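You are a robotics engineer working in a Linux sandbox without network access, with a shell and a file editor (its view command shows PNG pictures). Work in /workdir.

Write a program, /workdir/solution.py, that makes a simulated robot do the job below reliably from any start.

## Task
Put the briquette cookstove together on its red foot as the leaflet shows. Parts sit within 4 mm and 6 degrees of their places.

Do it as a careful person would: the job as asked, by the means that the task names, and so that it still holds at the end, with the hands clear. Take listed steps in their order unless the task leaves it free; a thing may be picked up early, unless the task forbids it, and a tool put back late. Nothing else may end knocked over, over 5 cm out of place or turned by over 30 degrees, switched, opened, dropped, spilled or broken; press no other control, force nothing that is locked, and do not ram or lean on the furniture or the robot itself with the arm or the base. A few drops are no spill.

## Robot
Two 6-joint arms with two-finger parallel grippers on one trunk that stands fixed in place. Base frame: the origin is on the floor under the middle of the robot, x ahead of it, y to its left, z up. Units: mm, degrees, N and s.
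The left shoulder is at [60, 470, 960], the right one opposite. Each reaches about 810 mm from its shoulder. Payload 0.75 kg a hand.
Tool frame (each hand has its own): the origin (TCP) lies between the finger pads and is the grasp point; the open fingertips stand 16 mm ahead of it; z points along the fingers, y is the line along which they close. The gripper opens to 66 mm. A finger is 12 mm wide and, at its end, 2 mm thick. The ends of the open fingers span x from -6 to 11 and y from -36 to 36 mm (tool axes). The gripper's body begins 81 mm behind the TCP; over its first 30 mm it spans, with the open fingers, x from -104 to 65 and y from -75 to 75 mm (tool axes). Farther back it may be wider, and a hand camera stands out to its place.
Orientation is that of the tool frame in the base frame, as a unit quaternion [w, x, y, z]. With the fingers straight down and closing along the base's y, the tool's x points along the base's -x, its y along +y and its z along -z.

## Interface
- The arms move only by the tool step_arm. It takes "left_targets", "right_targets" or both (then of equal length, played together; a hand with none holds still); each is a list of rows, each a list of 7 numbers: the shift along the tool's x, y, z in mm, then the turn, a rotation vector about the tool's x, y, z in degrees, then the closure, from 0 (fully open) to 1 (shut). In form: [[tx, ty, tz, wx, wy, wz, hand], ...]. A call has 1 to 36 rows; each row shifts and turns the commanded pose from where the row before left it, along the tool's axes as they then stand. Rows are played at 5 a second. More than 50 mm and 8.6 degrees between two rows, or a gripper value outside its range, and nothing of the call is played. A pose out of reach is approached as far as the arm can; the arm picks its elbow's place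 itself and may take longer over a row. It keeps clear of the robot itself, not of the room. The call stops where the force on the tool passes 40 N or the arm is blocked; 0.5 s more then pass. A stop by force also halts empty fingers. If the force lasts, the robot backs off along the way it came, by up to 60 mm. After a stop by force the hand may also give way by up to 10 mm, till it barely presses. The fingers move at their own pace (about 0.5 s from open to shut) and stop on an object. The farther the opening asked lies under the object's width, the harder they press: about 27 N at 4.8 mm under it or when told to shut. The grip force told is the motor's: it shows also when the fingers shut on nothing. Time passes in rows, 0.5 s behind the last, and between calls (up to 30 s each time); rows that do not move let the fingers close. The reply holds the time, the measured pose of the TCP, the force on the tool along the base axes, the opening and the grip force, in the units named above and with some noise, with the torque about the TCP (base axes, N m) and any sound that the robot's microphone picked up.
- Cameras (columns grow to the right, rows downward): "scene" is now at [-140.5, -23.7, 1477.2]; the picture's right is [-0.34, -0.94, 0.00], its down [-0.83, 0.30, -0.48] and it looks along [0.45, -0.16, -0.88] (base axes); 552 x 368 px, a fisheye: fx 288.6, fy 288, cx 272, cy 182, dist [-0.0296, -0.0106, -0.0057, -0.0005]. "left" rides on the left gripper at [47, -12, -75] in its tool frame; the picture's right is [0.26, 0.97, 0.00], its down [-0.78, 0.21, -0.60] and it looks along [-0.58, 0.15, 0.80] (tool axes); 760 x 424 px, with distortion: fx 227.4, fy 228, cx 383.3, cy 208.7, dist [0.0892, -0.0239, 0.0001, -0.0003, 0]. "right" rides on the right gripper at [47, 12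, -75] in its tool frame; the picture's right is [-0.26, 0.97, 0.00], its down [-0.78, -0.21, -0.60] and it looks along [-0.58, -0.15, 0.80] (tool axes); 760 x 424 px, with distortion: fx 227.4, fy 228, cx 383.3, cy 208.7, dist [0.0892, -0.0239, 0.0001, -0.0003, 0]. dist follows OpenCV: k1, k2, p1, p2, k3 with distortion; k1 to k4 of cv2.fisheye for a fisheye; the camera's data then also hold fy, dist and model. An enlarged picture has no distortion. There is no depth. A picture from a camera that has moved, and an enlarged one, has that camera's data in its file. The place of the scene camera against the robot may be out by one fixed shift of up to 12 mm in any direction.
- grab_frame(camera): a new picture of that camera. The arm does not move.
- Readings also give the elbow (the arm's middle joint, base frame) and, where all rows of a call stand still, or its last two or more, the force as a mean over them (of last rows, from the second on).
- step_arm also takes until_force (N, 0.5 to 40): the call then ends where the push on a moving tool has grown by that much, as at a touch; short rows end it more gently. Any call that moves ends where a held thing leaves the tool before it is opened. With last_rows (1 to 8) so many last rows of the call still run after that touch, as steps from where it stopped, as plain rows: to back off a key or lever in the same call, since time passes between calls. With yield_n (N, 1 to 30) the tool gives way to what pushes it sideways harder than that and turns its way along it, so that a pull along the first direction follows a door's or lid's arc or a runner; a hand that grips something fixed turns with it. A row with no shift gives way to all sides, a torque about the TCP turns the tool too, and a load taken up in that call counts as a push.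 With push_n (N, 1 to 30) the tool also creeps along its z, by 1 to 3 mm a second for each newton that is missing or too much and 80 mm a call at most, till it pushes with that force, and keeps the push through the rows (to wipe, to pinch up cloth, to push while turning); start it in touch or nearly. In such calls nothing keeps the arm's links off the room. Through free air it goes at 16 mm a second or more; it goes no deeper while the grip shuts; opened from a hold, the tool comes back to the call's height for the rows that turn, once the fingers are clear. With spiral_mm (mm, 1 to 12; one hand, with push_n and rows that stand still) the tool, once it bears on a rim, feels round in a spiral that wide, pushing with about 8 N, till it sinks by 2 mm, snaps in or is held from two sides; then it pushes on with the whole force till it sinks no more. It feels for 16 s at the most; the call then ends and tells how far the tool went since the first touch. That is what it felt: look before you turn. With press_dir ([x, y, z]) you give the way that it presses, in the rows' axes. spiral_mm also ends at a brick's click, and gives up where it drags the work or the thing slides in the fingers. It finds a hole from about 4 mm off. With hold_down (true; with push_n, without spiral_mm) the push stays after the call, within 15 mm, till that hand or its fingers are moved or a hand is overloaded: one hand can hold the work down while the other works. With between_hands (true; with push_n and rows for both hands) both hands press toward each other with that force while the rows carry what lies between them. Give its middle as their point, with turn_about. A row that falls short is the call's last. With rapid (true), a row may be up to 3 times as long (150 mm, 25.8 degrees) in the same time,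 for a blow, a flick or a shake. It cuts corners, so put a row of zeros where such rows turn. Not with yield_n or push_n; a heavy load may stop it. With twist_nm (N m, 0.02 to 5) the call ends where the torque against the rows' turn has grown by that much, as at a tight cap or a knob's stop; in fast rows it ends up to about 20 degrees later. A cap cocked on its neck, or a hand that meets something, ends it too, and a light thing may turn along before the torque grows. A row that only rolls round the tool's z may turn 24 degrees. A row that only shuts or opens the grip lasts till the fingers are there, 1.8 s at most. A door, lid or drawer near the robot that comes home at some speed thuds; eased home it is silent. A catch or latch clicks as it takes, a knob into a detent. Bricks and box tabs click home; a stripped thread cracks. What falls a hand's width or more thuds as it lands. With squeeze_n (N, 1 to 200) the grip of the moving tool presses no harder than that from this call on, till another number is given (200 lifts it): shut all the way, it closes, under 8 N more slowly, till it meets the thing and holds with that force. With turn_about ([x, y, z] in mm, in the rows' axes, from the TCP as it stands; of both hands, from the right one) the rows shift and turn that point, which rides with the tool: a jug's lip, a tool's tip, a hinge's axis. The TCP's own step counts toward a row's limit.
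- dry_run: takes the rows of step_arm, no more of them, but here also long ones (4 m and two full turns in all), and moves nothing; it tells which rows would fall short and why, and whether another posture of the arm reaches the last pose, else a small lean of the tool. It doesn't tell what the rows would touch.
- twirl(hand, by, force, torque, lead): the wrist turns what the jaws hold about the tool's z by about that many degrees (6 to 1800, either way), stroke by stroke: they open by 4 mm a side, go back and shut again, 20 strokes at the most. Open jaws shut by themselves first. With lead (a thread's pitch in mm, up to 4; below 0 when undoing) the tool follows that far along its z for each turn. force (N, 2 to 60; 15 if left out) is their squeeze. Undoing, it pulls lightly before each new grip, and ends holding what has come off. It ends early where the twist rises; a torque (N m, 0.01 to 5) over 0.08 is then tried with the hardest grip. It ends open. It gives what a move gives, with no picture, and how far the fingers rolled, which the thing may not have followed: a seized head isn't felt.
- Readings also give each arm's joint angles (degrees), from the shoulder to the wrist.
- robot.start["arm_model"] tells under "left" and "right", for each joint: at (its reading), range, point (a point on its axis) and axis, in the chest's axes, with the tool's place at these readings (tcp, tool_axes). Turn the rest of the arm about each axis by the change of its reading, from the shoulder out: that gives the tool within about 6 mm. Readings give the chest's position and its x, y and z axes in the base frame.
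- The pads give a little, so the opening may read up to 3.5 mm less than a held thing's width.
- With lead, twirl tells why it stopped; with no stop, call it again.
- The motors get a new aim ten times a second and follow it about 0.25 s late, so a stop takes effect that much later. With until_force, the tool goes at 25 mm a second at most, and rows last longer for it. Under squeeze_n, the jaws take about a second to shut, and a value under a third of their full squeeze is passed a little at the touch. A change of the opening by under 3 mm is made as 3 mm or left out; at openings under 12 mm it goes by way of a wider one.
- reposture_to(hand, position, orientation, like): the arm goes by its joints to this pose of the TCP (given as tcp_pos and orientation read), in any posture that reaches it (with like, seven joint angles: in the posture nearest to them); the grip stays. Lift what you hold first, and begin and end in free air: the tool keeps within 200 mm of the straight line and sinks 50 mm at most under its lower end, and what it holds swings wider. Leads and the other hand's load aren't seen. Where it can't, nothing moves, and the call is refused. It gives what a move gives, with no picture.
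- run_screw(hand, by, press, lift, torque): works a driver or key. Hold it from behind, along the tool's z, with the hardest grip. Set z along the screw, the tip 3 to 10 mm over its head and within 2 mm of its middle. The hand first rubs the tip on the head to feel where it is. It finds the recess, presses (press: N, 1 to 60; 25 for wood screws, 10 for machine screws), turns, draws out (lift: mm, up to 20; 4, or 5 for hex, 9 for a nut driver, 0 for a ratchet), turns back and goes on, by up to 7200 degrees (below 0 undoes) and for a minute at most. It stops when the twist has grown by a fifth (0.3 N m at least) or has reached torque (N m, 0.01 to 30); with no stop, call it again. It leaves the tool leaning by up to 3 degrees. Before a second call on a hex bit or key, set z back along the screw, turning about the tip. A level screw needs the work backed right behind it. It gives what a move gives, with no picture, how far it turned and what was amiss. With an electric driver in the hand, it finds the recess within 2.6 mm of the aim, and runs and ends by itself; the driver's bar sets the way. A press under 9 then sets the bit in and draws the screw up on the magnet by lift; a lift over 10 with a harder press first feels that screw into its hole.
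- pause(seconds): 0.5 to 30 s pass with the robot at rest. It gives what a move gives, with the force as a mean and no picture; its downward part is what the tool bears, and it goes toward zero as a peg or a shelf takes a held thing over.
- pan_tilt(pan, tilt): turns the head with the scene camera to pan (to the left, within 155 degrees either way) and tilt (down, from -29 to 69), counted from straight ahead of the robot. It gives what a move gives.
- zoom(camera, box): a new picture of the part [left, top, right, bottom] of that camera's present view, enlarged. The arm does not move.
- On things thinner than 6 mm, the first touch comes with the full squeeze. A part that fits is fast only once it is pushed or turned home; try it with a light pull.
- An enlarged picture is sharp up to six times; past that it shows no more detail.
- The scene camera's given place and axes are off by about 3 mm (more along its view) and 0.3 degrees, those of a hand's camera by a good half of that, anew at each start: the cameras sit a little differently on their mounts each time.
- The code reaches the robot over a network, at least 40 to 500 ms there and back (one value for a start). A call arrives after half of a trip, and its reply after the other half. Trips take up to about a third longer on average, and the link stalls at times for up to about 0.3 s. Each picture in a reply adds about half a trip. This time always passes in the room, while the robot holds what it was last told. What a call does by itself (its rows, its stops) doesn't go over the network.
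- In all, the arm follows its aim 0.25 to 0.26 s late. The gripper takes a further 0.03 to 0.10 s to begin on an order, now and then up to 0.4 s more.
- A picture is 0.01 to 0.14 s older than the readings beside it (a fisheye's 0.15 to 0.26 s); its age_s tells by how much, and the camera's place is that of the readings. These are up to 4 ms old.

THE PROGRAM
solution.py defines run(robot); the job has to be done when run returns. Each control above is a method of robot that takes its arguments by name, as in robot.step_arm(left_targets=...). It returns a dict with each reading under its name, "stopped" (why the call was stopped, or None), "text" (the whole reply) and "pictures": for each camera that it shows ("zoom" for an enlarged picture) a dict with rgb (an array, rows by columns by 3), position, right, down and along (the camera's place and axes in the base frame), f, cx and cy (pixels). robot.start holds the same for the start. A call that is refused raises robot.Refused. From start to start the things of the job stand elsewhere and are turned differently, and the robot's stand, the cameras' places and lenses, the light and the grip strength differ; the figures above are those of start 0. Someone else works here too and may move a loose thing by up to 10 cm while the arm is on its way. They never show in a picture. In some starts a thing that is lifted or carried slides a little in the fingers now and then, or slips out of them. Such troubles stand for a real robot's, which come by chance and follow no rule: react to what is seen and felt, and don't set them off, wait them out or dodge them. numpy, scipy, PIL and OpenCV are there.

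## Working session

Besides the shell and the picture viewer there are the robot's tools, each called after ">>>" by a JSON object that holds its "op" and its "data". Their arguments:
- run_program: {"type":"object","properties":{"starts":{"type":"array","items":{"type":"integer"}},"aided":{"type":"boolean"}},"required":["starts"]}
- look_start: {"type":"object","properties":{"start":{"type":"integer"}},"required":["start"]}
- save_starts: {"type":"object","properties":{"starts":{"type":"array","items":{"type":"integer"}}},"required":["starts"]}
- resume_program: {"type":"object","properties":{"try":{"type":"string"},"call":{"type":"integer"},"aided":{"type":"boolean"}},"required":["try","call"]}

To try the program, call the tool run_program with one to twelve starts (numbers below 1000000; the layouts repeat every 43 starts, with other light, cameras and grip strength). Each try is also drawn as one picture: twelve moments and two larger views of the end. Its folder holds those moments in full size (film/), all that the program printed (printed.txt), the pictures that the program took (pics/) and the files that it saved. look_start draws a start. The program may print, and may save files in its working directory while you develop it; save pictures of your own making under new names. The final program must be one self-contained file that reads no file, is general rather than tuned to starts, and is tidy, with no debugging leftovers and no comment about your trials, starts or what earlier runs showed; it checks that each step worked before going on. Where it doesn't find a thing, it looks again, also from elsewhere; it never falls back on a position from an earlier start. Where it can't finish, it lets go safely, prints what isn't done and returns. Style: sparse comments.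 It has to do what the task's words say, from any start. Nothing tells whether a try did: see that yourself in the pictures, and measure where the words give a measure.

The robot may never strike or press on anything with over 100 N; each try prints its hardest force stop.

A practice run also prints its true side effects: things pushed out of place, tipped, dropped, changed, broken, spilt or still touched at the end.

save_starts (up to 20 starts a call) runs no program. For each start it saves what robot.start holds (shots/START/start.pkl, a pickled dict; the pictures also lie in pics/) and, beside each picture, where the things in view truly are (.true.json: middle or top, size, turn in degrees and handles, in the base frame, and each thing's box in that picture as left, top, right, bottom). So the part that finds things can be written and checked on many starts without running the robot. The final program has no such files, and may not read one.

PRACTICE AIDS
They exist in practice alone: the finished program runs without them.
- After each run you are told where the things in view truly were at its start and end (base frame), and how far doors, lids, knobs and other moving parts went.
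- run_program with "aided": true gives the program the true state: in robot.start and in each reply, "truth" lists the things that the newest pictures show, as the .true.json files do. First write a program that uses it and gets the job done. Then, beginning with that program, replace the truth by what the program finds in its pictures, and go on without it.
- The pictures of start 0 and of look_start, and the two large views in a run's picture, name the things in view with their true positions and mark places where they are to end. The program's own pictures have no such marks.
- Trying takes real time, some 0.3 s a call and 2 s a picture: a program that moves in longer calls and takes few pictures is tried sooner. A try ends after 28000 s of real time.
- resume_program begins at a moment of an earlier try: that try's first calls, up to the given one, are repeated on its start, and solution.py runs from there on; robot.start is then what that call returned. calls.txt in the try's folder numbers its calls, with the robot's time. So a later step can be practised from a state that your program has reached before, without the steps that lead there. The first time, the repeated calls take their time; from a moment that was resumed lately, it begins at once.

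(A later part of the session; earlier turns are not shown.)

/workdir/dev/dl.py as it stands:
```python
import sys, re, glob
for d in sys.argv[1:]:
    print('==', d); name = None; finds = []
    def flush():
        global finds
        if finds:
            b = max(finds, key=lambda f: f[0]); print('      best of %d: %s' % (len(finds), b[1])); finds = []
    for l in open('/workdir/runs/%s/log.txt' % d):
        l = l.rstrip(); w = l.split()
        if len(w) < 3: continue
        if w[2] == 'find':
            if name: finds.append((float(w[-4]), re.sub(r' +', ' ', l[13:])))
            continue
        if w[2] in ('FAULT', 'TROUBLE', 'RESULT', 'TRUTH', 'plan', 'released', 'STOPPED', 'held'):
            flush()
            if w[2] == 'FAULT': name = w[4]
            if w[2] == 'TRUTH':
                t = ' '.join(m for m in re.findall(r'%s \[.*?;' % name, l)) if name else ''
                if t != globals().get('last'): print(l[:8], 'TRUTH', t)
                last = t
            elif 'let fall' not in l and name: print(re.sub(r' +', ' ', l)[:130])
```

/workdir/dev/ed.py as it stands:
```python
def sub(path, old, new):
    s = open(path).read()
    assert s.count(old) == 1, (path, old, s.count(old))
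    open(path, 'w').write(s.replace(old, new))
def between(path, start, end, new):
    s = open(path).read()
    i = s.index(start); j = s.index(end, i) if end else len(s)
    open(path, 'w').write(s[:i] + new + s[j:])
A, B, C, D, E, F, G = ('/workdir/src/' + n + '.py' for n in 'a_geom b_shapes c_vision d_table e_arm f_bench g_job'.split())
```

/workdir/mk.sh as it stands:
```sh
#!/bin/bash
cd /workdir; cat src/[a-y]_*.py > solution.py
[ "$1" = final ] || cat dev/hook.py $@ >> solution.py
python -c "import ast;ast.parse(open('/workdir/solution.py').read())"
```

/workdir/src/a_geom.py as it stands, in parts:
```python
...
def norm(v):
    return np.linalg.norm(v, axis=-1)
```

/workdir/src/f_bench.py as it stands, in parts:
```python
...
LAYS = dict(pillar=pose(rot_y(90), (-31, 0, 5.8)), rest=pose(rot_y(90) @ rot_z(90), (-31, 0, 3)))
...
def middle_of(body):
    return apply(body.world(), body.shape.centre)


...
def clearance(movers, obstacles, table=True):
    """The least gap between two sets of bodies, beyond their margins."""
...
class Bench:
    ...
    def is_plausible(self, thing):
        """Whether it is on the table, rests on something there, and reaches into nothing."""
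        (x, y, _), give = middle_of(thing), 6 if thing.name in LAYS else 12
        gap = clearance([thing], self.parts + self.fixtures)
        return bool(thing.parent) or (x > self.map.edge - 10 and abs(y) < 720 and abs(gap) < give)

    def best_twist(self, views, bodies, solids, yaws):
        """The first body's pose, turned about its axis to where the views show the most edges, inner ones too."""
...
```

```bash
cd /workdir && python dev/dl.py 033_start64 033_start66 033_start67 | cut -c1-170
```

```text
== 033_start64
 19   13 TRUTH 
 32 48 FAULT drop rest row 8 of 35 at [384.7 -65.8 816.7]
      best of 43:  rest [510. -23.7 759. ] 91.88 0.95 0.05 52.0 1.0
 92  208 TRUTH rest [363, -171, 770] y-100 t0; rest [355, -218, 770] y-100 t0;
 92 208 plan right cup 0.39 width 58 low 8 tilt 18.0
 97 216 TROUBLE the rest has been moved
      best of 46:  rest [537.2 -67.7 770. ] 97.02 0.85 0.05 68.0 0.51
151 374 plan left rest 4.31 width 6 low 24 tilt 45.0
153 382 TROUBLE the rest is not seen where it should be
      best of 51:  rest [ 547.4 -141.4 785.8] 124.84 0.86 0.05 49.0 0.54
210 540 plan right jacket 0.0 width 3 low 77 tilt 0.0
215 547 TROUBLE the rest has been moved
      best of 43:  rest [ 548. -146. 770.9] 81.46 0.86 0.05 55.0 0.53
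268 688 plan right jacket 0.0 width 3 low 77 tilt 0.0
289 710 TROUBLE the rest has been moved
      best of 13:  rest [ 568.1 -143.3 911.7] 88.77 0.84 0.05 87.0 0.53
308 721 held [-1.5 0.6 -1.5 0.3 1.1 -0.2] 2.9
319 774 RESULT rest False 4
320 779 plan left pillar 0.02 width 12 low 30 tilt 0.0
333 797 held [ 0.9 -0.3 0.1 -0.3 -0.7 -0. ] 10.6
334 800 FAULT drop pillar row 7 of 27 at [402.9 249.6 818.7]
      best of 43:  pillar [404.9 246.8 772.2] 0.26 0.94 0.05 164.0 0.95
395  957 TRUTH pillar [407, 317, 778] y-125 t0; pillar [400, 241, 772] y-127 t0; pillar [353, 238, 778] y-125 t0;
395 957 plan left pillar 1.82 width 12 low 30 tilt 9.0
409 978 held [-0.3 1.3 0.1 2.1 -0. 0.2] 6.7
414 994 TROUBLE the block is not seen where it should be
      best of 14:  block [372.5 297.5 753. ] 0.0 0.94 0.0 105.0 0.92
430 1021 TRUTH pillar [397, 330, 778] y-128 t0; pillar [383, 273, 801] y-180 t5; pillar [339, 253, 778] y-127 t0;
457 1096 released pillar [ 0. -1. 0. -0.2 -0.3 -0. ] 0.96
      best of 39:  rest [ 494.7 -170. 771.6] 90.72 0.62 0.05 62.0 0.55
504 1234 TRUTH pillar [398, 329, 778] y-128 t0; pillar [367, 291, 778] y162 t0; pillar [339, 253, 778] y-127 t0;
504 1234 plan left pillar 0.01 width 12 low 30 tilt 0.0
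518 1254 held [-0.1 -0.3 0.2 -0.5 -0.1 -0. ] 10.6
545 1286 released pillar [-0.5 -0.1 0.1 -0.3 -0.9 -0. ] 0.98
545 1286 RESULT pillar True 1
545 1286 plan left pillar 0.06 width 12 low 30 tilt 0.0
559 1310 held [ 1. -0.9 0.3 -0.9 -0.6 0. ] 10.6
560 1313 FAULT drop pillar row 5 of 28 at [348.4 236.6 817.6]
      best of 21:  pillar [350.1 233.8 798.7] 0.12 0.94 0.05 214.0 0.95
603 1336 TRUTH pillar [398, 329, 778] y-127 t0; pillar [368, 292, 778] y162 t0; pillar [345, 228, 798] y-127 t0;
603 1336 plan left pillar 0.0 width 12 low 30 tilt 0.0
616 1417 held [-0.6 0.5 -0.1 -0.4 -0.2 -0. ] 10.6
644 1451 released pillar [ 0.4 -0.9 0.1 -0. 0.2 -0. ] 0.96
644 1451 RESULT pillar True 0
644 1451 plan left pillar 0.0 width 12 low 30 tilt 0.0
658 1469 held [-0.3 0.7 -0.3 0.9 0.3 0. ] 10.6
659 1476 FAULT drop pillar row 0 of 22 at [345.5 256.3 790.3]
      best of 3:  pillar [305.9 316.4 745.8] 90.0 1.0 0.0 218.0 0.95
678 1498 TRUTH pillar [398, 328, 778] y-126 t0; pillar [369, 290, 778] y163 t0; pillar [302, 310, 746] y78 t90;
678 1498 plan left pillar 6.65 width 12 low 2.2 tilt 90.0
689 1532 held [-1.5 -0.2 -0.8 -0.5 1.1 0.1] 10.6
702 1565 plan left pillar 1.78 width 12 low 2.2 tilt 54.0
713 1581 held [-0.1 0.1 0.1 -0.1 -0.2 0.1] 10.6
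743 1630 released pillar [-0.6 -0.4 0.2 0.2 -0.1 0.8] 0.96
743 1630 RESULT pillar True 1
== 033_start66
 18   12 TRUTH 
112 149 FAULT drop rest row 2 of 44 at [ 374.2 -285.7 809.4]
      best of 2:  rest [ 368.8 -286.5 771.7] 15.05 0.94 0.05 256.0 0.97
129  171 TRUTH rest [358, -229, 770] y-87 t0; rest [357, -277, 772] y-87 t15; rest [364, -325, 770] y-87 t0;
129 171 plan right rest 3.49 width 6 low 24 tilt 27.0
140 189 held [-2.8 0.1 0.6 0.1 1.5 0.3] 4.9
165 244 released rest [-0.9 0. 0. 0.2 -0.1 -0. ] 0.99
165 244 RESULT rest True 0
165 244 plan left pillar 0.04 width 12 low 30 tilt 0.0
178 262 held [ 0.2 -0.2 -0.2 -0.2 -0.8 -0. ] 10.8
179 264 FAULT drop pillar row 7 of 27 at [423.8 185.1 818.7]
      best of 1:  pillar [410.4 146. 745.8] 90.0 1.0 0.0 173.0 0.94
197  291 TRUTH pillar [429, 314, 778] y-109 t0; pillar [413, 269, 778] y-109 t0; pillar [395, 153, 746] y159 t90;
197 291 plan left pillar 1.57 width 12 low 2.2 tilt 63.0
209 311 held [-0.3 0.1 -1.4 -0.3 0.7 0.2] 10.8
240 353 released pillar [-0.1 0.3 0.4 0.1 0.2 0.3] 0.97
240 353 RESULT pillar True 0
240 353 plan right rest 1.19 width 42 low 28 tilt 9.0
251 368 held [-0. 1.5 0.6 0.4 0.1 0. ] 40.8
252 370 FAULT drop rest row 5 of 33 at [ 388.8 -204.3 814.8]
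      best of 52:  rest [ 766.3 -131.5 774.5] 59.39 0.85 0.05 118.0 0.61
317  551 TRUTH rest [364, -277, 770] y93 t0; rest [366, -325, 770] y-87 t0;
317 551 TROUBLE no grip on the rest serves
      best of 52:  rest [ 758.2 -101.6 761.5] 59.96 0.85 0.05 118.0 0.66
373 698 TROUBLE no grip on the rest serves
      best of 52:  rest [ 767.9 -132.2 775.1] 58.88 0.69 0.2 118.0 0.62
429 852 TROUBLE no grip on the rest serves
      best of 39:  rest [ 687.1 -228.3 755.7] 120.61 0.7 0.05 16.0 0.52
474 978 TROUBLE no grip on the rest serves
      best of 65:  rest [ 767.5 -135.3 771.5] 59.4 0.54 0.35 118.0 0.62
541 1181 TROUBLE the rest is not to be found
541 1181 RESULT rest False 4
541 1181 plan left pillar 0.08 width 12 low 30 tilt 9.0
554 1199 held [ 0.3 -1. 0. -0.3 -0.7 0.1] 10.8
555 1201 FAULT drop pillar row 1 of 29 at [414.5 218.1 798.1]
      best of 1:  pillar [411.9 217.5 778.3] 0.4 1.03 -0.05 128.0 0.92
572 1224 TRUTH pillar [428, 314, 778] y-109 t0; pillar [413, 269, 778] y-109 t0; pillar [397, 223, 778] y60 t0;
572 1224 plan left pillar 0.08 width 12 low 30 tilt 9.0
585 1247 held [-0.5 -0.1 0.1 -0.1 -0. 0. ] 10.8
611 1275 released pillar [ 1. -0.9 0.5 -0.4 0.1 0. ] 0.97
611 1275 RESULT pillar True 0
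611 1275 plan left pillar 0.88 width 12 low 30 tilt 27.0
624 1296 held [-0.4 0.8 0.4 0.9 0.4 -0. ] 10.8
626 1305 FAULT drop pillar row 4 of 50 at [444.8 306.6 848.4]
      best of 3:  pillar [470. 364.4 745.8] 90.0 0.99 0.0 184.0 0.96
645 1328 TRUTH pillar [453, 369, 746] y-19 t90; pillar [413, 269, 778] y-109 t0; pillar [397, 224, 778] y60 t0;
645 1328 plan left pillar 1.38 width 12 low 2.2 tilt 63.0
657 1356 held [-0.5 0.2 -0.3 0.1 0.4 0.1] 10.8
685 1403 released pillar [-0.2 -0. 0.3 -0.2 -0.2 -0.1] 0.98
685 1403 RESULT pillar True 0
== 033_start67
 18   13 TRUTH 
138 200 FAULT drop rest row 15 of 65 at [ 435.2 -293.8 823.8]
      best of 39:  rest [ 526. -316.2 848.6] 104.58 0.63 0.05 52.0 0.37
192  348 TRUTH rest [399, -409, 770] y-79 t0; rest [408, -456, 770] y-79 t0;
192 348 plan right jacket 0.0 width 3 low 77 tilt 0.0
197 354 TROUBLE the rest has been moved
      best of 13:  rest [ 405.1 -413.2 769.1] 0.23 0.87 0.05 190.0 0.73
221 368 plan right rest 2.49 width 6 low 24 tilt 9.0
232 429 held [ 0.3 -0.1 0.3 -0.2 -0.5 0.4] 4.8
256 491 released rest [ 0.6 -0.1 0.2 -0.2 -0.3 -0.2] 0.83
256 491 RESULT rest True 1
256 491 plan left pillar 0.07 width 12 low 30 tilt 9.0
269 516 held [-0.1 -0.2 -0.6 -0.4 -0.1 -0. ] 10.8
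270 518 FAULT drop pillar row 3 of 18 at [451.2 123.7 814.6]
      best of 6:  pillar [451.1 121. 799. ] 0.12 0.94 0.05 195.0 0.94
296  546 TRUTH pillar [409, 223, 778] y-67 t0; pillar [428, 179, 778] y-67 t0; pillar [442, 122, 798] y-67 t0;
296 546 plan left pillar 0.07 width 12 low 30 tilt 9.0
309 580 held [ 0.2 0.3 -0.7 0.2 -0.4 0. ] 10.5
343 623 released pillar [-0.2 -0. 0.3 0.4 -0.2 0.1] 0.98
343 623 RESULT pillar True 0
343 623 plan right rest 3.36 width 42 low 28 tilt 27.0
355 649 held [ 0.1 -2.3 1.4 -0.9 -0.1 -0.3] 40.8
356 653 FAULT drop rest row 10 of 42 at [ 449.6 -408.5 866.2]
      best of 9:  holder [ 403.5 -413. 751. ] 0.0 0.95 0.0 164.0 0.87
386  684 TRUTH rest [390, -362, 770] y-80 t0; rest [438, -372, 748] y15 t84;
386 684 TROUBLE no grip on the rest serves
      best of 13:  rest [ 444.2 -376.6 748.3] 83.89 0.77 0.2 243.0 0.87
410 732 TROUBLE no grip on the rest serves
      best of 13:  rest [ 444.2 -376.6 748.3] 83.81 0.63 0.35 241.0 0.88
434 795 TROUBLE no grip on the rest serves
      best of 30:  rest [ 399.2 -364.2 774.9] 12.87 0.95 0.05 89.0 1.0
476 972 plan right rest 2.57 width 6 low 24 tilt 27.0
487 992 held [-0. -3.1 -1.4 -4.4 -1.3 2. ] 4.8
515 1118 released rest [ 0.2 -2.8 0.8 1.3 -1. -0.1] 0.62
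515 1118 RESULT rest True 3
515 1118 plan left pillar 0.25 width 12 low 30 tilt 9.0
528 1144 held [-0.1 0.2 -0.9 0.2 0.4 -0.1] 10.8
529 1145 FAULT drop pillar row 1 of 20 at [452.8 136.7 799.5]
      best of 1:  pillar [452.9 134. 778.6] 0.5 1.0 -0.05 137.0 0.79
547 1174 TRUTH pillar [409, 224, 778] y-68 t0; pillar [427, 179, 778] y-68 t0; pillar [444, 135, 778] y-60 t0;
547 1174 plan left pillar 0.32 width 12 low 30 tilt 18.0
560 1197 held [-0.4 -1.1 -1.2 -0.5 0.3 0. ] 10.8
587 1231 released pillar [-0.8 0.7 0.3 -0.4 0.3 0.2] 0.96
587 1231 RESULT pillar True 0
587 1231 plan right rest 2.24 width 42 low 28 tilt 27.0
589 1238 TROUBLE the rest is not seen where it should be
      best of 75:  rest [ 445.8 -375.5 743. ] 90.0 0.55 0.45 111.0 1.0
664 1492 TRUTH pillar [408, 225, 778] y-69 t0; pillar [425, 180, 778] y-69 t0;
664 1492 TROUBLE the rest is not to be found
      best of 75:  rest [ 445.9 -375.6 743. ] 90.0 0.55 0.45 114.0 1.0
737 1713 TROUBLE the rest is not to be found
737 1713 RESULT rest False 1
737 1713 plan left pillar 0.85 width 12 low 30 tilt 27.0
750 1733 held [-0.6 -1. -0.3 -1. -0.1 -0.1] 10.8
751 1736 FAULT drop pillar row 3 of 42 at [434. 182.2 832.7]
      best of 1:  pillar [435.4 179. 778.6] 0.3 1.02 -0.05 126.0 0.86
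768 1761 TRUTH pillar [408, 224, 778] y-69 t0; pillar [426, 180, 778] y-65 t0; pillar [444, 135, 778] y-60 t0;
768 1761 plan left pillar 0.87 width 12 low 30 tilt 27.0
780 1782 STOPPED stopped in row 7 (left hand): the held thing left the tool; the commanded pose is now the measured one
780 1782 TROUBLE the left arm was stopped in row 7 (left hand): the held thing left the tool; the commanded pose is now the measur
      best of 4:  pillar [430.8 186.5 778.4] 0.26 1.03 -0.05 124.0 0.91
801 1805 TRUTH pillar [405, 232, 778] y-71 t0; pillar [421, 187, 778] y-57 t0; pillar [440, 143, 778] y-57 t0;
801 1805 plan left pillar 0.86 width 12 low 30 tilt 27.0
814 1830 held [ 0.5 0.7 -0.7 0.5 -0. -0. ] 10.5
843 1867 released pillar [-1.2 0.1 0.2 -0.1 0. 0.3] 0.95
843 1867 RESULT pillar True 1
```

```bash
cd /workdir && cat > /tmp/e.py <<'EOF'
exec(open('/workdir/dev/ed.py').read())
between(F, "    def is_plausible(self, thing):", "    def best_twist(", '''    def is_plausible(self, thing):
        """Whether it is on the table, rests on something there, reaches into nothing and is not its twin seen again."""
        (x, y, _), give = middle_of(thing), 6 if thing.name in LAYS else 12
        if any(p.name == thing.name and norm(middle_of(p) - middle_of(thing)) < 5.5 for p in self.parts):
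            return False
        gap = clearance([thing], self.parts + self.fixtures)
        return bool(thing.parent) or (x > self.map.edge - 10 and abs(y) < 720 and abs(gap) < give)

''')
EOF
python /tmp/e.py && ./mk.sh && cp -r src bak/src_034
```

```text
(no output)
```

>>> {"op": "run_program", "data": {"starts": [69,70,71,72,86,87,88,89,90,91,92,93]}}

```text
start 69: the program ran to its end; ended at 990 s after 614 calls; force stops 0; side effects: none; picture: runs/034_start69/film.png
truly, at the start (base frame, mm): stove foot middle [621.0, -87.0, 756.0], turned -14.0 degrees; ash cup middle [439.0, 15.0, 751.0], turned 150.0 degrees; pillar middle [463.0, 248.0, 778.0], turned -78.0 degrees; pillar middle [473.0, 201.0, 778.0], turned -78.0 degrees; pillar middle [484.0, 154.0, 778.0], turned -78.0 degrees; grate middle [678.0, 135.0, 749.0], turned -11.0 degrees; clay liner middle [631.0, 356.0, 776.0], turned 77.0 degrees; stove jacket middle [532.0, -261.0, 790.0], turned -96.0 degrees; top ring middle [612.0, -425.0, 755.0], turned 142.0 degrees; pot rest middle [409.0, -233.0, 770.0], turned -92.0 degrees; pot rest middle [408.0, -281.0, 770.0], turned -92.0 degrees; pot rest middle [406.0, -329.0, 770.0], turned -92.0 degrees; slotted holder middle [408.0, -281.0, 751.0], turned -92.0 degrees; pillar block middle [473.0, 201.0, 753.0], turned -78.0 degrees
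truly, at the end (base frame, mm): stove foot middle [448.0, -19.0, 756.0], turned -43.0 degrees; ash cup middle [448.0, -19.0, 765.0], turned 152.0 degrees; pillar middle [465.0, -77.0, 786.0], turned -135.0 degrees; grate middle [454.0, -12.0, 815.0], turned -43.0 degrees; stove jacket middle [447.0, -18.0, 861.0], turned -79.0 degrees; top ring middle [446.0, -18.0, 918.0], turned -163.0 degrees; pot rest middle [473.0, 11.0, 936.0], turned -43.0 degrees; pot rest middle [407.0, -9.0, 936.0], turned -103.0 degrees; pot rest middle [458.0, -57.0, 936.0], turned -163.0 degrees; slotted holder middle [408.0, -280.0, 751.0], turned -91.0 degrees

start 70: the program ran to its end; ended at 832 s after 621 calls; force stops 0; side effects: none; picture: runs/034_start70/film.png
truly, at the start (base frame, mm): stove foot middle [600.0, -46.0, 756.0], turned 104.0 degrees; ash cup middle [445.0, 458.0, 751.0], turned -157.0 degrees; pillar middle [417.0, 277.0, 778.0], turned -68.0 degrees; pillar middle [435.0, 233.0, 778.0], turned -68.0 degrees; pillar middle [453.0, 188.0, 778.0], turned -68.0 degrees; grate middle [605.0, 186.0, 749.0], turned -66.0 degrees; clay liner middle [593.0, 374.0, 776.0], turned 63.0 degrees; stove jacket middle [712.0, -263.0, 790.0], turned -78.0 degrees; top ring middle [609.0, -427.0, 755.0], turned -105.0 degrees; pot rest middle [461.0, -307.0, 770.0], turned -108.0 degrees; pot rest middle [431.0, -399.0, 770.0], turned -108.0 degrees; pillar block middle [435.0, 233.0, 753.0], turned -68.0 degrees
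truly, at the end (base frame, mm): stove foot middle [445.0, -16.0, 756.0], turned 84.0 degrees; ash cup middle [446.0, -17.0, 765.0], turned -114.0 degrees; pillar middle [386.0, -10.0, 786.0], turned -51.0 degrees; pillar middle [481.0, 32.0, 786.0], turned -141.0 degrees; pillar middle [470.0, -71.0, 786.0], turned -156.0 degrees; grate middle [452.0, -9.0, 815.0], turned -36.0 degrees; clay liner middle [446.0, -16.0, 847.0], turned 43.0 degrees; stove jacket middle [447.0, -16.0, 861.0], turned -53.0 degrees; top ring middle [447.0, -16.0, 918.0], turned -36.0 degrees; pot rest middle [470.0, 16.0, 936.0], turned -36.0 degrees; pot rest middle [464.0, -53.0, 936.0], turned -156.0 degrees; pot rest middle [408.0, -12.0, 936.0], turned -96.0 degrees; slotted holder middle [448.0, -353.0, 751.0], turned -108.0 degrees

start 71: the program ran to its end; ended at 716 s after 548 calls; force stops 0; side effects: none; picture: runs/034_start71/film.png
truly, at the start (base frame, mm): stove foot middle [445.0, -46.0, 756.0], turned -98.0 degrees; ash cup middle [482.0, 346.0, 751.0], turned 36.0 degrees; pillar middle [337.0, 277.0, 778.0], turned -75.0 degrees; pillar middle [350.0, 230.0, 778.0], turned -75.0 degrees; pillar middle [362.0, 184.0, 778.0], turned -75.0 degrees; grate middle [585.0, 178.0, 749.0], turned 174.0 degrees; clay liner middle [588.0, 365.0, 776.0], turned -26.0 degrees; stove jacket middle [528.0, -231.0, 790.0], turned -114.0 degrees; top ring middle [490.0, -384.0, 755.0], turned 160.0 degrees; pot rest middle [354.0, -307.0, 770.0], turned -81.0 degrees; pot rest middle [362.0, -354.0, 770.0], turned -81.0 degrees; pot rest middle [370.0, -402.0, 770.0], turned -81.0 degrees; pillar block middle [350.0, 230.0, 753.0], turned -75.0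 degrees; slotted holder middle [362.0, -354.0, 751.0], turned -81.0 degrees
truly, at the end (base frame, mm): stove foot middle [412.0, -31.0, 756.0], turned -76.0 degrees; ash cup middle [413.0, -32.0, 765.0], turned -59.0 degrees; grate middle [409.0, -40.0, 815.0], turned 164.0 degrees; clay liner middle [413.0, -30.0, 847.0], turned -59.0 degrees; stove jacket middle [412.0, -30.0, 861.0], turned -24.0 degrees; top ring middle [413.0, -29.0, 918.0], turned 164.0 degrees; pot rest middle [451.0, -20.0, 936.0], turned -76.0 degrees; pot rest middle [385.0, 0.0, 936.0], turned -136.0 degrees; pot rest middle [401.0, -68.0, 936.0], turned -16.0 degrees; slotted holder middle [363.0, -354.0, 751.0], turned -81.0 degrees

start 72: the program ran to its end; ended at 726 s after 546 calls; force stops 0; side effects: none; picture: runs/034_start72/film.png
truly, at the start (base frame, mm): stove foot middle [468.0, -101.0, 756.0], turned 100.0 degrees; ash cup middle [396.0, -285.0, 751.0], turned -99.0 degrees; pillar middle [319.0, 226.0, 778.0], turned -70.0 degrees; pillar middle [335.0, 181.0, 778.0], turned -70.0 degrees; pillar middle [352.0, 136.0, 778.0], turned -70.0 degrees; grate middle [527.0, 126.0, 749.0], turned 7.0 degrees; clay liner middle [654.0, 282.0, 776.0], turned -34.0 degrees; stove jacket middle [579.0, -297.0, 790.0], turned -69.0 degrees; top ring middle [581.0, -483.0, 755.0], turned -101.0 degrees; pot rest middle [373.0, -373.0, 770.0], turned -73.0 degrees; pot rest middle [387.0, -419.0, 770.0], turned -73.0 degrees; pot rest middle [401.0, -465.0, 770.0], turned -73.0 degrees; pillar block middle [335.0, 181.0, 753.0], turned -70.0 degrees; slotted holder middle [387.0, -419.0, 751.0], turned -73.0 degrees
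truly, at the end (base frame, mm): stove foot middle [419.0, -21.0, 756.0], turned 122.0 degrees; ash cup middle [418.0, -21.0, 765.0], turned -53.0 degrees; pillar middle [417.0, 39.0, 786.0], turned -73.0 degrees; pillar middle [472.0, -49.0, 786.0], turned -27.0 degrees; grate middle [419.0, -11.0, 815.0], turned 2.0 degrees; stove jacket middle [419.0, -21.0, 861.0], turned -110.0 degrees; top ring middle [418.0, -22.0, 918.0], turned -118.0 degrees; pot rest middle [384.0, -43.0, 936.0], turned -58.0 degrees; pot rest middle [453.0, -41.0, 936.0], turned 62.0 degrees; pot rest middle [417.0, 18.0, 936.0], turned 1.0 degrees; slotted holder middle [387.0, -419.0, 751.0], turned -73.0 degrees

start 86: the program ran to its end; ended at 987 s after 639 calls; force stops 0; side effects: none; picture: runs/034_start86/film.png
truly, at the start (base frame, mm): stove foot middle [559.0, 2.0, 756.0], turned -93.0 degrees; ash cup middle [411.0, -43.0, 751.0], turned -24.0 degrees; pillar middle [402.0, 397.0, 778.0], turned -97.0 degrees; pillar middle [395.0, 349.0, 778.0], turned -97.0 degrees; pillar middle [389.0, 301.0, 778.0], turned -97.0 degrees; grate middle [614.0, 197.0, 749.0], turned 70.0 degrees; clay liner middle [622.0, 340.0, 776.0], turned -174.0 degrees; stove jacket middle [521.0, -171.0, 790.0], turned -87.0 degrees; top ring middle [581.0, -454.0, 755.0], turned -176.0 degrees; pot rest middle [375.0, -201.0, 770.0], turned -90.0 degrees; pot rest middle [375.0, -249.0, 770.0], turned -90.0 degrees; pot rest middle [374.0, -297.0, 770.0], turned -90.0 degrees; slotted holder middle [375.0, -249.0, 751.0], turned -90.0 degrees; pillar block middle [395.0, 349.0, 753.0], turned -97.0 degrees
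truly, at the end (base frame, mm): stove foot middle [421.0, -18.0, 756.0], turned -133.0 degrees; grate middle [423.0, -9.0, 815.0], turned -13.0 degrees; stove jacket middle [420.0, -19.0, 861.0], turned -25.0 degrees; top ring middle [419.0, -19.0, 918.0], turned -133.0 degrees; pot rest middle [428.0, 19.0, 936.0], turned -14.0 degrees; pot rest middle [448.0, -47.0, 936.0], turned -133.0 degrees; pot rest middle [381.0, -31.0, 936.0], turned -74.0 degrees; pillar block middle [395.0, 349.0, 753.0], turned -97.0 degrees; slotted holder middle [374.0, -249.0, 751.0], turned -90.0 degrees

start 87: the program ran to its end; ended at 765 s after 507 calls; force stops 0; side effects: none; picture: runs/034_start87/film.png
truly, at the start (base frame, mm): stove foot middle [428.0, -20.0, 756.0], turned -97.0 degrees; ash cup middle [632.0, -66.0, 751.0], turned -164.0 degrees; pillar middle [362.0, 294.0, 778.0], turned -81.0 degrees; pillar middle [370.0, 246.0, 778.0], turned -81.0 degrees; pillar middle [377.0, 199.0, 778.0], turned -81.0 degrees; grate middle [513.0, 180.0, 749.0], turned -133.0 degrees; clay liner middle [538.0, 375.0, 776.0], turned 83.0 degrees; stove jacket middle [563.0, -244.0, 790.0], turned 17.0 degrees; top ring middle [586.0, -450.0, 755.0], turned -82.0 degrees; pot rest middle [356.0, -244.0, 770.0], turned -107.0 degrees; pot rest middle [342.0, -290.0, 770.0], turned -107.0 degrees; pot rest middle [328.0, -336.0, 770.0], turned -107.0 degrees; pillar block middle [370.0, 246.0, 753.0], turned -81.0 degrees; slotted holder middle [342.0, -290.0, 751.0], turned -107.0 degrees
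truly, at the end (base frame, mm): stove foot middle [428.0, -20.0, 756.0], turned -97.0 degrees; ash cup middle [428.0, -20.0, 765.0], turned 160.0 degrees; pillar middle [488.0, -27.0, 786.0], turned -37.0 degrees; grate middle [438.0, -21.0, 815.0], turned -97.0 degrees; stove jacket middle [428.0, -19.0, 861.0], turned 86.0 degrees; top ring middle [428.0, -18.0, 918.0], turned 23.0 degrees; pot rest middle [468.0, -23.0, 936.0], turned -97.0 degrees; pot rest middle [404.0, -50.0, 936.0], turned -37.0 degrees; pot rest middle [413.0, 19.0, 936.0], turned -158.0 degrees; slotted holder middle [344.0, -289.0, 751.0], turned -106.0 degrees; pillar block middle [371.0, 247.0, 753.0], turned -80.0 degrees

start 88: the program ran to its end; ended at 745 s after 613 calls; force stops 0; side effects: none; picture: runs/034_start88/film.png
truly, at the start (base frame, mm): stove foot middle [534.0, -18.0, 756.0], turned 93.0 degrees; ash cup middle [385.0, -19.0, 751.0], turned 2.0 degrees; pillar middle [372.0, 343.0, 778.0], turned -66.0 degrees; pillar middle [392.0, 299.0, 778.0], turned -66.0 degrees; pillar middle [412.0, 256.0, 778.0], turned -66.0 degrees; grate middle [559.0, 210.0, 749.0], turned -125.0 degrees; clay liner middle [411.0, 478.0, 776.0], turned -59.0 degrees; stove jacket middle [547.0, -185.0, 790.0], turned -100.0 degrees; top ring middle [658.0, -403.0, 755.0], turned 170.0 degrees; pot rest middle [382.0, -222.0, 770.0], turned -76.0 degrees; pot rest middle [393.0, -268.0, 770.0], turned -76.0 degrees; pot rest middle [405.0, -315.0, 770.0], turned -76.0 degrees; pillar block middle [392.0, 299.0, 753.0], turned -66.0 degrees; slotted holder middle [393.0, -268.0, 751.0], turned -76.0 degrees
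truly, at the end (base frame, mm): stove foot middle [412.0, -22.0, 756.0], turned 89.0 degrees; ash cup middle [412.0, -22.0, 765.0], turned -12.0 degrees; grate middle [417.0, -30.0, 815.0], turned -151.0 degrees; stove jacket middle [412.0, -22.0, 861.0], turned -116.0 degrees; top ring middle [413.0, -22.0, 918.0], turned -153.0 degrees; pot rest middle [434.0, 11.0, 936.0], turned -33.0 degrees; pot rest middle [431.0, -58.0, 936.0], turned -153.0 degrees; pot rest middle [373.0, -20.0, 936.0], turned -93.0 degrees; pillar block middle [389.0, 299.0, 753.0], turned -67.0 degrees; slotted holder middle [394.0, -268.0, 751.0], turned -76.0 degrees

start 89: the program ran to its end; ended at 935 s after 642 calls; force stops 0; side effects: none; picture: runs/034_start89/film.png
truly, at the start (base frame, mm): stove foot middle [545.0, 59.0, 756.0], turned -102.0 degrees; ash cup middle [289.0, 39.0, 751.0], turned 130.0 degrees; pillar middle [364.0, 476.0, 778.0], turned -86.0 degrees; pillar middle [367.0, 428.0, 778.0], turned -86.0 degrees; pillar middle [370.0, 380.0, 778.0], turned -86.0 degrees; grate middle [503.0, 290.0, 749.0], turned 74.0 degrees; clay liner middle [506.0, 435.0, 776.0], turned -57.0 degrees; stove jacket middle [472.0, -161.0, 790.0], turned 71.0 degrees; top ring middle [493.0, -437.0, 755.0], turned 171.0 degrees; pot rest middle [353.0, -127.0, 770.0], turned -88.0 degrees; pot rest middle [354.0, -175.0, 770.0], turned -88.0 degrees; pot rest middle [356.0, -223.0, 770.0], turned -88.0 degrees; pillar block middle [367.0, 428.0, 753.0], turned -86.0 degrees; slotted holder middle [354.0, -175.0, 751.0], turned -88.0 degrees
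truly, at the end (base frame, mm): stove foot middle [420.0, -3.0, 756.0], turned -143.0 degrees; grate middle [410.0, -5.0, 815.0], turned 97.0 degrees; stove jacket middle [420.0, -4.0, 861.0], turned 46.0 degrees; top ring middle [420.0, -3.0, 918.0], turned -23.0 degrees; pot rest middle [436.0, 34.0, 936.0], turned -23.0 degrees; pot rest middle [444.0, -36.0, 936.0], turned -143.0 degrees; pot rest middle [381.0, -8.0, 936.0], turned -83.0 degrees; pillar block middle [366.0, 428.0, 753.0], turned -86.0 degrees

start 90: the program ran to its end; ended at 924 s after 693 calls; force stops 0; side effects: none; picture: runs/034_start90/film.png
truly, at the start (base frame, mm): stove foot middle [464.0, -180.0, 756.0], turned 173.0 degrees; ash cup middle [627.0, -168.0, 751.0], turned -47.0 degrees; pillar middle [405.0, 238.0, 778.0], turned -66.0 degrees; pillar middle [424.0, 194.0, 778.0], turned -66.0 degrees; grate middle [612.0, 95.0, 749.0], turned -140.0 degrees; clay liner middle [437.0, -3.0, 776.0], turned 40.0 degrees; stove jacket middle [664.0, -298.0, 790.0], turned -157.0 degrees; top ring middle [540.0, -465.0, 755.0], turned -101.0 degrees; pot rest middle [403.0, -364.0, 770.0], turned -92.0 degrees; pot rest middle [401.0, -412.0, 770.0], turned -92.0 degrees; pot rest middle [399.0, -460.0, 770.0], turned -92.0 degrees; slotted holder middle [401.0, -412.0, 751.0], turned -92.0 degrees; pillar block middle [405.0, 238.0, 753.0], turned -66.0 degrees
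truly, at the end (base frame, mm): stove foot middle [410.0, -22.0, 756.0], turned 143.0 degrees; ash cup middle [410.0, -22.0, 765.0], turned -38.0 degrees; grate middle [404.0, -30.0, 815.0], turned 143.0 degrees; clay liner middle [409.0, -22.0, 847.0], turned 64.0 degrees; stove jacket middle [410.0, -23.0, 861.0], turned -143.0 degrees; top ring middle [410.0, -24.0, 918.0], turned -97.0 degrees; pot rest middle [449.0, -29.0, 936.0], turned -97.0 degrees; pot rest middle [394.0, 13.0, 936.0], turned -158.0 degrees; pot rest middle [385.0, -56.0, 936.0], turned -38.0 degrees; slotted holder middle [400.0, -412.0, 751.0], turned -92.0 degrees

start 91: the program ran to its end; ended at 793 s after 637 calls; force stops 0; side effects: none; picture: runs/034_start91/film.png
truly, at the start (base frame, mm): stove foot middle [586.0, -78.0, 756.0], turned -161.0 degrees; ash cup middle [428.0, 93.0, 751.0], turned 93.0 degrees; pillar middle [473.0, 267.0, 778.0], turned -122.0 degrees; pillar middle [448.0, 226.0, 778.0], turned -122.0 degrees; pillar middle [422.0, 185.0, 778.0], turned -122.0 degrees; grate middle [620.0, 169.0, 749.0], turned 108.0 degrees; clay liner middle [621.0, 348.0, 776.0], turned -85.0 degrees; stove jacket middle [413.0, -57.0, 790.0], turned 3.0 degrees; top ring middle [653.0, -398.0, 755.0], turned 76.0 degrees; pot rest middle [466.0, -247.0, 770.0], turned -119.0 degrees; pot rest middle [443.0, -289.0, 770.0], turned -119.0 degrees; pot rest middle [419.0, -331.0, 770.0], turned -119.0 degrees; pillar block middle [448.0, 226.0, 753.0], turned -122.0 degrees; slotted holder middle [443.0, -289.0, 751.0], turned -119.0 degrees
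truly, at the end (base frame, mm): stove foot middle [452.0, -42.0, 756.0], turned -165.0 degrees; ash cup middle [453.0, -42.0, 765.0], turned 108.0 degrees; grate middle [442.0, -40.0, 815.0], turned 75.0 degrees; stove jacket middle [452.0, -42.0, 861.0], turned -43.0 degrees; top ring middle [451.0, -42.0, 918.0], turned 74.0 degrees; pot rest middle [480.0, -14.0, 936.0], turned -46.0 degrees; pot rest middle [412.0, -31.0, 936.0], turned -107.0 degrees; pot rest middle [461.0, -81.0, 936.0], turned 15.0 degrees; slotted holder middle [443.0, -289.0, 751.0], turned -119.0 degrees

start 92: the program ran to its end; ended at 871 s after 617 calls; force stops 0; side effects: none; picture: runs/034_start92/film.png
truly, at the start (base frame, mm): stove foot middle [523.0, -128.0, 756.0], turned -157.0 degrees; ash cup middle [350.0, -8.0, 751.0], turned -96.0 degrees; pillar middle [387.0, 325.0, 778.0], turned -104.0 degrees; pillar middle [376.0, 278.0, 778.0], turned -104.0 degrees; pillar middle [364.0, 232.0, 778.0], turned -104.0 degrees; grate middle [565.0, 98.0, 749.0], turned -84.0 degrees; clay liner middle [508.0, 349.0, 776.0], turned -135.0 degrees; stove jacket middle [640.0, -373.0, 790.0], turned 22.0 degrees; top ring middle [384.0, -570.0, 755.0], turned 20.0 degrees; pot rest middle [368.0, -295.0, 770.0], turned -108.0 degrees; pot rest middle [353.0, -340.0, 770.0], turned -108.0 degrees; pot rest middle [338.0, -386.0, 770.0], turned -108.0 degrees; slotted holder middle [353.0, -340.0, 751.0], turned -108.0 degrees; pillar block middle [376.0, 278.0, 753.0], turned -104.0 degrees
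truly, at the end (base frame, mm): stove foot middle [415.0, -33.0, 756.0], turned 153.0 degrees; pillar middle [387.0, -87.0, 786.0], turned 155.0 degrees; pillar middle [382.0, 17.0, 786.0], turned -132.0 degrees; grate middle [424.0, -32.0, 815.0], turned -87.0 degrees; clay liner middle [415.0, -34.0, 847.0], turned -131.0 degrees; stove jacket middle [415.0, -32.0, 861.0], turned 39.0 degrees; top ring middle [415.0, -31.0, 918.0], turned 34.0 degrees; pot rest middle [455.0, -29.0, 936.0], turned -86.0 degrees; pot rest middle [398.0, -67.0, 936.0], turned -26.0 degrees; pot rest middle [393.0, 2.0, 936.0], turned -146.0 degrees; slotted holder middle [354.0, -339.0, 751.0], turned -108.0 degrees; pillar block middle [377.0, 278.0, 753.0], turned -103.0 degrees

start 93: the program ran to its end; ended at 680 s after 517 calls; force stops 0; side effects: none; picture: runs/034_start93/film.png
truly, at the start (base frame, mm): stove foot middle [378.0, -29.0, 756.0], turned -73.0 degrees; ash cup middle [536.0, -107.0, 751.0], turned 26.0 degrees; pillar middle [294.0, 235.0, 778.0], turned -69.0 degrees; pillar middle [311.0, 190.0, 778.0], turned -69.0 degrees; pillar middle [329.0, 145.0, 778.0], turned -69.0 degrees; grate middle [483.0, 194.0, 749.0], turned -1.0 degrees; clay liner middle [646.0, 247.0, 776.0], turned -139.0 degrees; stove jacket middle [467.0, -283.0, 790.0], turned 71.0 degrees; top ring middle [493.0, -464.0, 755.0], turned -98.0 degrees; pot rest middle [343.0, -314.0, 770.0], turned -100.0 degrees; pot rest middle [335.0, -362.0, 770.0], turned -100.0 degrees; pot rest middle [327.0, -409.0, 770.0], turned -100.0 degrees; pillar block middle [311.0, 190.0, 753.0], turned -69.0 degrees; slotted holder middle [335.0, -362.0, 751.0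], turned -100.0 degrees; leaflet middle [717.0, -60.0, 873.0], turned -89.0 degrees
truly, at the end (base frame, mm): stove foot middle [378.0, -29.0, 756.0], turned -73.0 degrees; ash cup middle [379.0, -28.0, 765.0], turned 14.0 degrees; pillar middle [334.0, 12.0, 786.0], turned -89.0 degrees; pillar middle [365.0, -88.0, 786.0], turned -26.0 degrees; grate middle [371.0, -22.0, 815.0], turned 48.0 degrees; stove jacket middle [378.0, -28.0, 861.0], turned 73.0 degrees; top ring middle [379.0, -27.0, 918.0], turned -71.0 degrees; pot rest middle [371.0, -66.0, 936.0], turned -11.0 degrees; pot rest middle [416.0, -14.0, 936.0], turned -71.0 degrees; pot rest middle [349.0, -1.0, 936.0], turned 49.0 degrees; slotted holder middle [333.0, -362.0, 751.0], turned -101.0 degrees
```

```bash
cd /workdir && for d in runs/034_*; do echo "== $d"; grep -E "TROUBLE|STOPPED|wiggled|Traceback|TEXT" $d/log.txt | cut -c1-170; done; cat dev/ls.py dev/lk.py | head -60
```

```text
== runs/034_start69
== runs/034_start70
 99  100 TROUBLE the cup is not seen where it should be 
272  343    wiggled
319  403    wiggled
499  658    wiggled
600  794    wiggled
== runs/034_start71
325  387 TROUBLE the jacket is not seen where it should be 
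== runs/034_start72
149  181    wiggled
235  285    wiggled
== runs/034_start86
198  262    wiggled
== runs/034_start87
== runs/034_start88
== runs/034_start89
 97  107 TROUBLE the foot has been moved 
== runs/034_start90
248  307    wiggled
296  364    wiggled
358  440 TROUBLE the liner is not seen where it should be 
506  661 TROUBLE the ring does not sit right 
== runs/034_start91
224  252    wiggled
== runs/034_start92
232  308    wiggled
== runs/034_start93
496  642    wiggled
import sys,numpy as np,cv2,os
from PIL import Image
run=sys.argv[1]; S=float(os.environ.get('S',.66))
ims=[np.array(Image.open(f'/workdir/runs/{run}/look{int(n):03d}.jpg' if n.isdigit() else f'/workdir/runs/{run}/{n}').convert('RGB')) for n in sys.argv[2:]]
W=max(1520,max(i.shape[1] for i in ims)); rows=[]; cur=[]
for i in ims:
    if sum(c.shape[1] for c in cur)+i.shape[1]>W: rows.append(cur); cur=[]
    cur.append(i)
rows.append(cur); out=[]
for r in rows:
    H=max(i.shape[0] for i in r); a=np.hstack([np.pad(i,((0,H-i.shape[0]),(0,0),(0,0))) for i in r]); out.append(np.pad(a,((0,0),(0,W-a.shape[1]),(0,0))))
Image.fromarray(cv2.resize(np.vstack(out),None,fx=S,fy=S,interpolation=cv2.INTER_AREA)).save('/workdir/pics/a.png')
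import re,glob,sys,numpy as np
from collections import defaultdict
run=sys.argv[1]
for f in sorted(glob.glob(f'/workdir/runs/{run}_start*/log.txt')):
    groups=defaultdict(list)
    for l in open(f):
        m=re.match(r'\s*(\d+)\s+\d+\s+look(\d+) (\S+) \[(.*?)\] (.*) all (\S+)(?: m\S+)? firm (.*)',l)
        if m: groups[int(m[1])].append((m[2],m[3],m[4],re.findall(r'\|(\w) ([\d.]+)/(\d+) d([\d.]+),([\d.]+)',m[5]),float(m[6]),[float(x) for x in m[7].split()],l))
    n=0
    for call,g in groups.items():
        def merit(e):
            nb=len(e[1].split('+')); v=np.array([[float(x[1]),int(x[2])] for x in e[3]]).reshape(nb,-1,2)
            sup=(v[...,0]*v[...,1]).sum(1)/np.maximum(v[...,1].sum(1),1)
            return (min(s-.8*max(.6-fm,0) for s,fm in zip(sup,e[5]))+e[4])/2
        full=[e for e in g if e[1]==g[0][1]]
        b=max(full,key=merit); n+=1
        worst=min([float(x[1]) for x in b[3] if int(x[2])>=25] or [1])
        if merit(b)<float(sys.argv[2]) or worst<.55: print(f.split('/')[3],len(g),'m%.2f'%merit(b),b[6].rstrip()[:170])
    print(f.split('/')[3],n,'looks')
```

```bash
cd /workdir && python dev/lk.py 034 0.72; awk '$1>=480 && $1<=545' runs/034_start90/log.txt | cut -c1-190
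```

```text
034_start69 1 m0.94 454  718    look098 ring+jacket [1.4, 3.9] |r 0.98/114 d0.1,0.1|l 0.99/145 d1.0,0.3|r 0.50/28 d0.7,0.3|l 0.97/216 d1.3,0.2 all 0.96 m0.94 firm 0.94 0.61
034_start69 121 looks
034_start70 2 m0.12  99  100    look024 cup [25.1] |l 0.08/285 d12.8,2.6 all 0.64 m-0.08 firm 0.01
034_start70 123 looks
034_start71 5 m0.32 325  387    look072 jacket [30.8] |r 0.40/129 d40.6,24.5 all 0.67 m0.11 firm 0.05
034_start71 101 looks
034_start72 107 looks
034_start86 118 looks
034_start87 92 looks
034_start88 121 looks
034_start89 124 looks
034_start90 2 m0.13 358  440    look078 liner [7.8] |r 0.14/98 d1.8,0.1 all 0.58 m-0.07 firm 0.02
034_start90 131 looks
034_start91 121 looks
034_start92 116 looks
034_start93 93 looks
481  625    look108 ring [7.4] |r 1.00/126 d1.5,0.5 all 1.00 m1.00 firm 0.95
481  625 held [ 0.9  1.2  0.1  0.2 -0.3  0.3] 43.9
486  643    look109 ring+jacket [1.5, 3.7] |r 1.00/125 d0.0,0.1|l 0.99/145 d2.0,0.1|r 0.00/0 d1.4,0.2|l 0.97/163 d1.0,0.2 all 0.94 m0.96 firm 0.92 0.91
486  643 align [ 2.1  1.  32.4] 1.1
492  649    look110 ring+jacket [1.4, 2.2] |r 0.96/125 d0.0,0.0|l 0.91/143 d0.4,0.0|r 0.00/0 d0.6,0.2|l 0.92/136 d0.2,0.2 all 0.93 m0.92 firm 0.84 0.84
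492  649 align [ 0.1 -1.4 17.4] 0.28
496  652    look111 ring+jacket [1.3, 1.9] |r 0.94/125 d0.0,0.0|l 0.85/142 d0.3,0.1|r 0.00/0 d0.2,0.1|l 0.91/120 d0.1,0.1 all 0.91 m0.90 firm 0.76 0.83
496  652 align [-0.3 -0.5 12.5] 0.14
497  654    down [-0.3 -0.2  5.8] [4.9 6.  2.2]
498  655    down [-0.4 -0.1  1.9] [4.7 5.8 0.9]
499  656    down [0.7 0.7 0.1] [6.6 9.6 7.9]
501  656    look112 ring+jacket [7.2, 7.3] |r 0.90/125 d0.1,0.1|l 0.98/130 d0.1,0.2|r 0.00/0 d0.1,0.1|l 1.00/30 d0.3,0.1 all 0.94 m0.94 firm 0.82 1.00
501  656 align [-0.3 -0.8  0.1] 0.07
506  661    look113 ring [5.8, 5.3] |r 0.90/144 d1.0,5.2|l 0.99/153 d1.1,5.3 all 0.94 m0.94 firm 0.84
506  661    look114 ring [7.8, 7.5] |r 0.90/144 d0.3,5.2|l 0.99/153 d0.3,5.2 all 0.94 m0.94 firm 0.84
506  661    look115 ring [5.8, 5.3] |r 0.90/144 d1.1,1.8|l 0.99/153 d1.1,1.8 all 0.94 m0.94 firm 0.84
506  661    look116 ring [7.8, 7.5] |r 0.90/144 d0.6,1.7|l 0.99/153 d0.7,1.8 all 0.94 m0.94 firm 0.84
506  661 released ring [ 0.1 -0.5  0.1 -0.5 -0.1  4.6] 0.94
506  661 TROUBLE the ring does not sit right 
515  675 plan right ring 0.27 width 44 low 18 tilt 18.0
517  682    look117 ring [2.4] |r 0.90/127 d0.6,0.2 all 0.92 m0.89 firm 0.54
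519  684    look118 ring [1.3] |r 0.91/127 d0.1,0.0 all 0.92 m0.90 firm 0.58
521  687 at grip [-0.5 -0.3 -1.3]
524  691    look119 ring [7.4] |r 0.98/129 d1.7,0.6 all 0.91 m0.95 firm 0.90
524  691 held [ 0.9  1.4  0.5  0.4 -0.4  0.2] 43.9
528  697    look120 ring+jacket [1.4, 3.4] |r 0.96/130 d0.1,0.2|l 0.94/139 d0.6,0.1|r 0.57/23 d0.5,0.2|l 0.92/209 d1.0,0.1 all 0.92 m0.90 firm 0.90 0.73
528  697 align [-0.5  0.6 40.6] 0.34
534  702    look121 ring+jacket [1.3, 2.2] |r 0.99/129 d0.0,0.1|l 0.90/144 d0.3,0.1|r 0.00/0 d0.6,0.1|l 0.88/137 d0.4,0.0 all 0.93 m0.91 firm 0.90 0.64
534  702 align [ 0.3 -0.6 19.1] 0.3
538  705    look122 ring+jacket [1.3, 1.8] |r 0.96/130 d0.1,0.1|l 0.83/142 d0.3,0.2|r 0.00/0 d0.4,0.1|l 0.82/104 d0.1,0.0 all 0.91 m0.87 firm 0.77 0.60
538  705 align [-1.2 -1.5  8.8] 0.31
540  708    down [-0.2  0.   4.5] [2.5 3.8 1. ]
541  709    down [0.3 0.1 2.4] [ 2.9  2.6 -0.1]
542  710    down [0.8 0.1 0.5] [3.7 3.5 3.6]
544  710    look123 ring+jacket [7.1, 7.3] |r 0.94/125 d0.2,0.5|l 0.99/130 d0.5,0.5|r 0.00/0 d0.3,0.1|l 1.00/29 d0.2,0.1 all 0.97 m0.97 firm 0.89 1.00
544  710 align [-0.  -1.1 -0. ] 0.17
```

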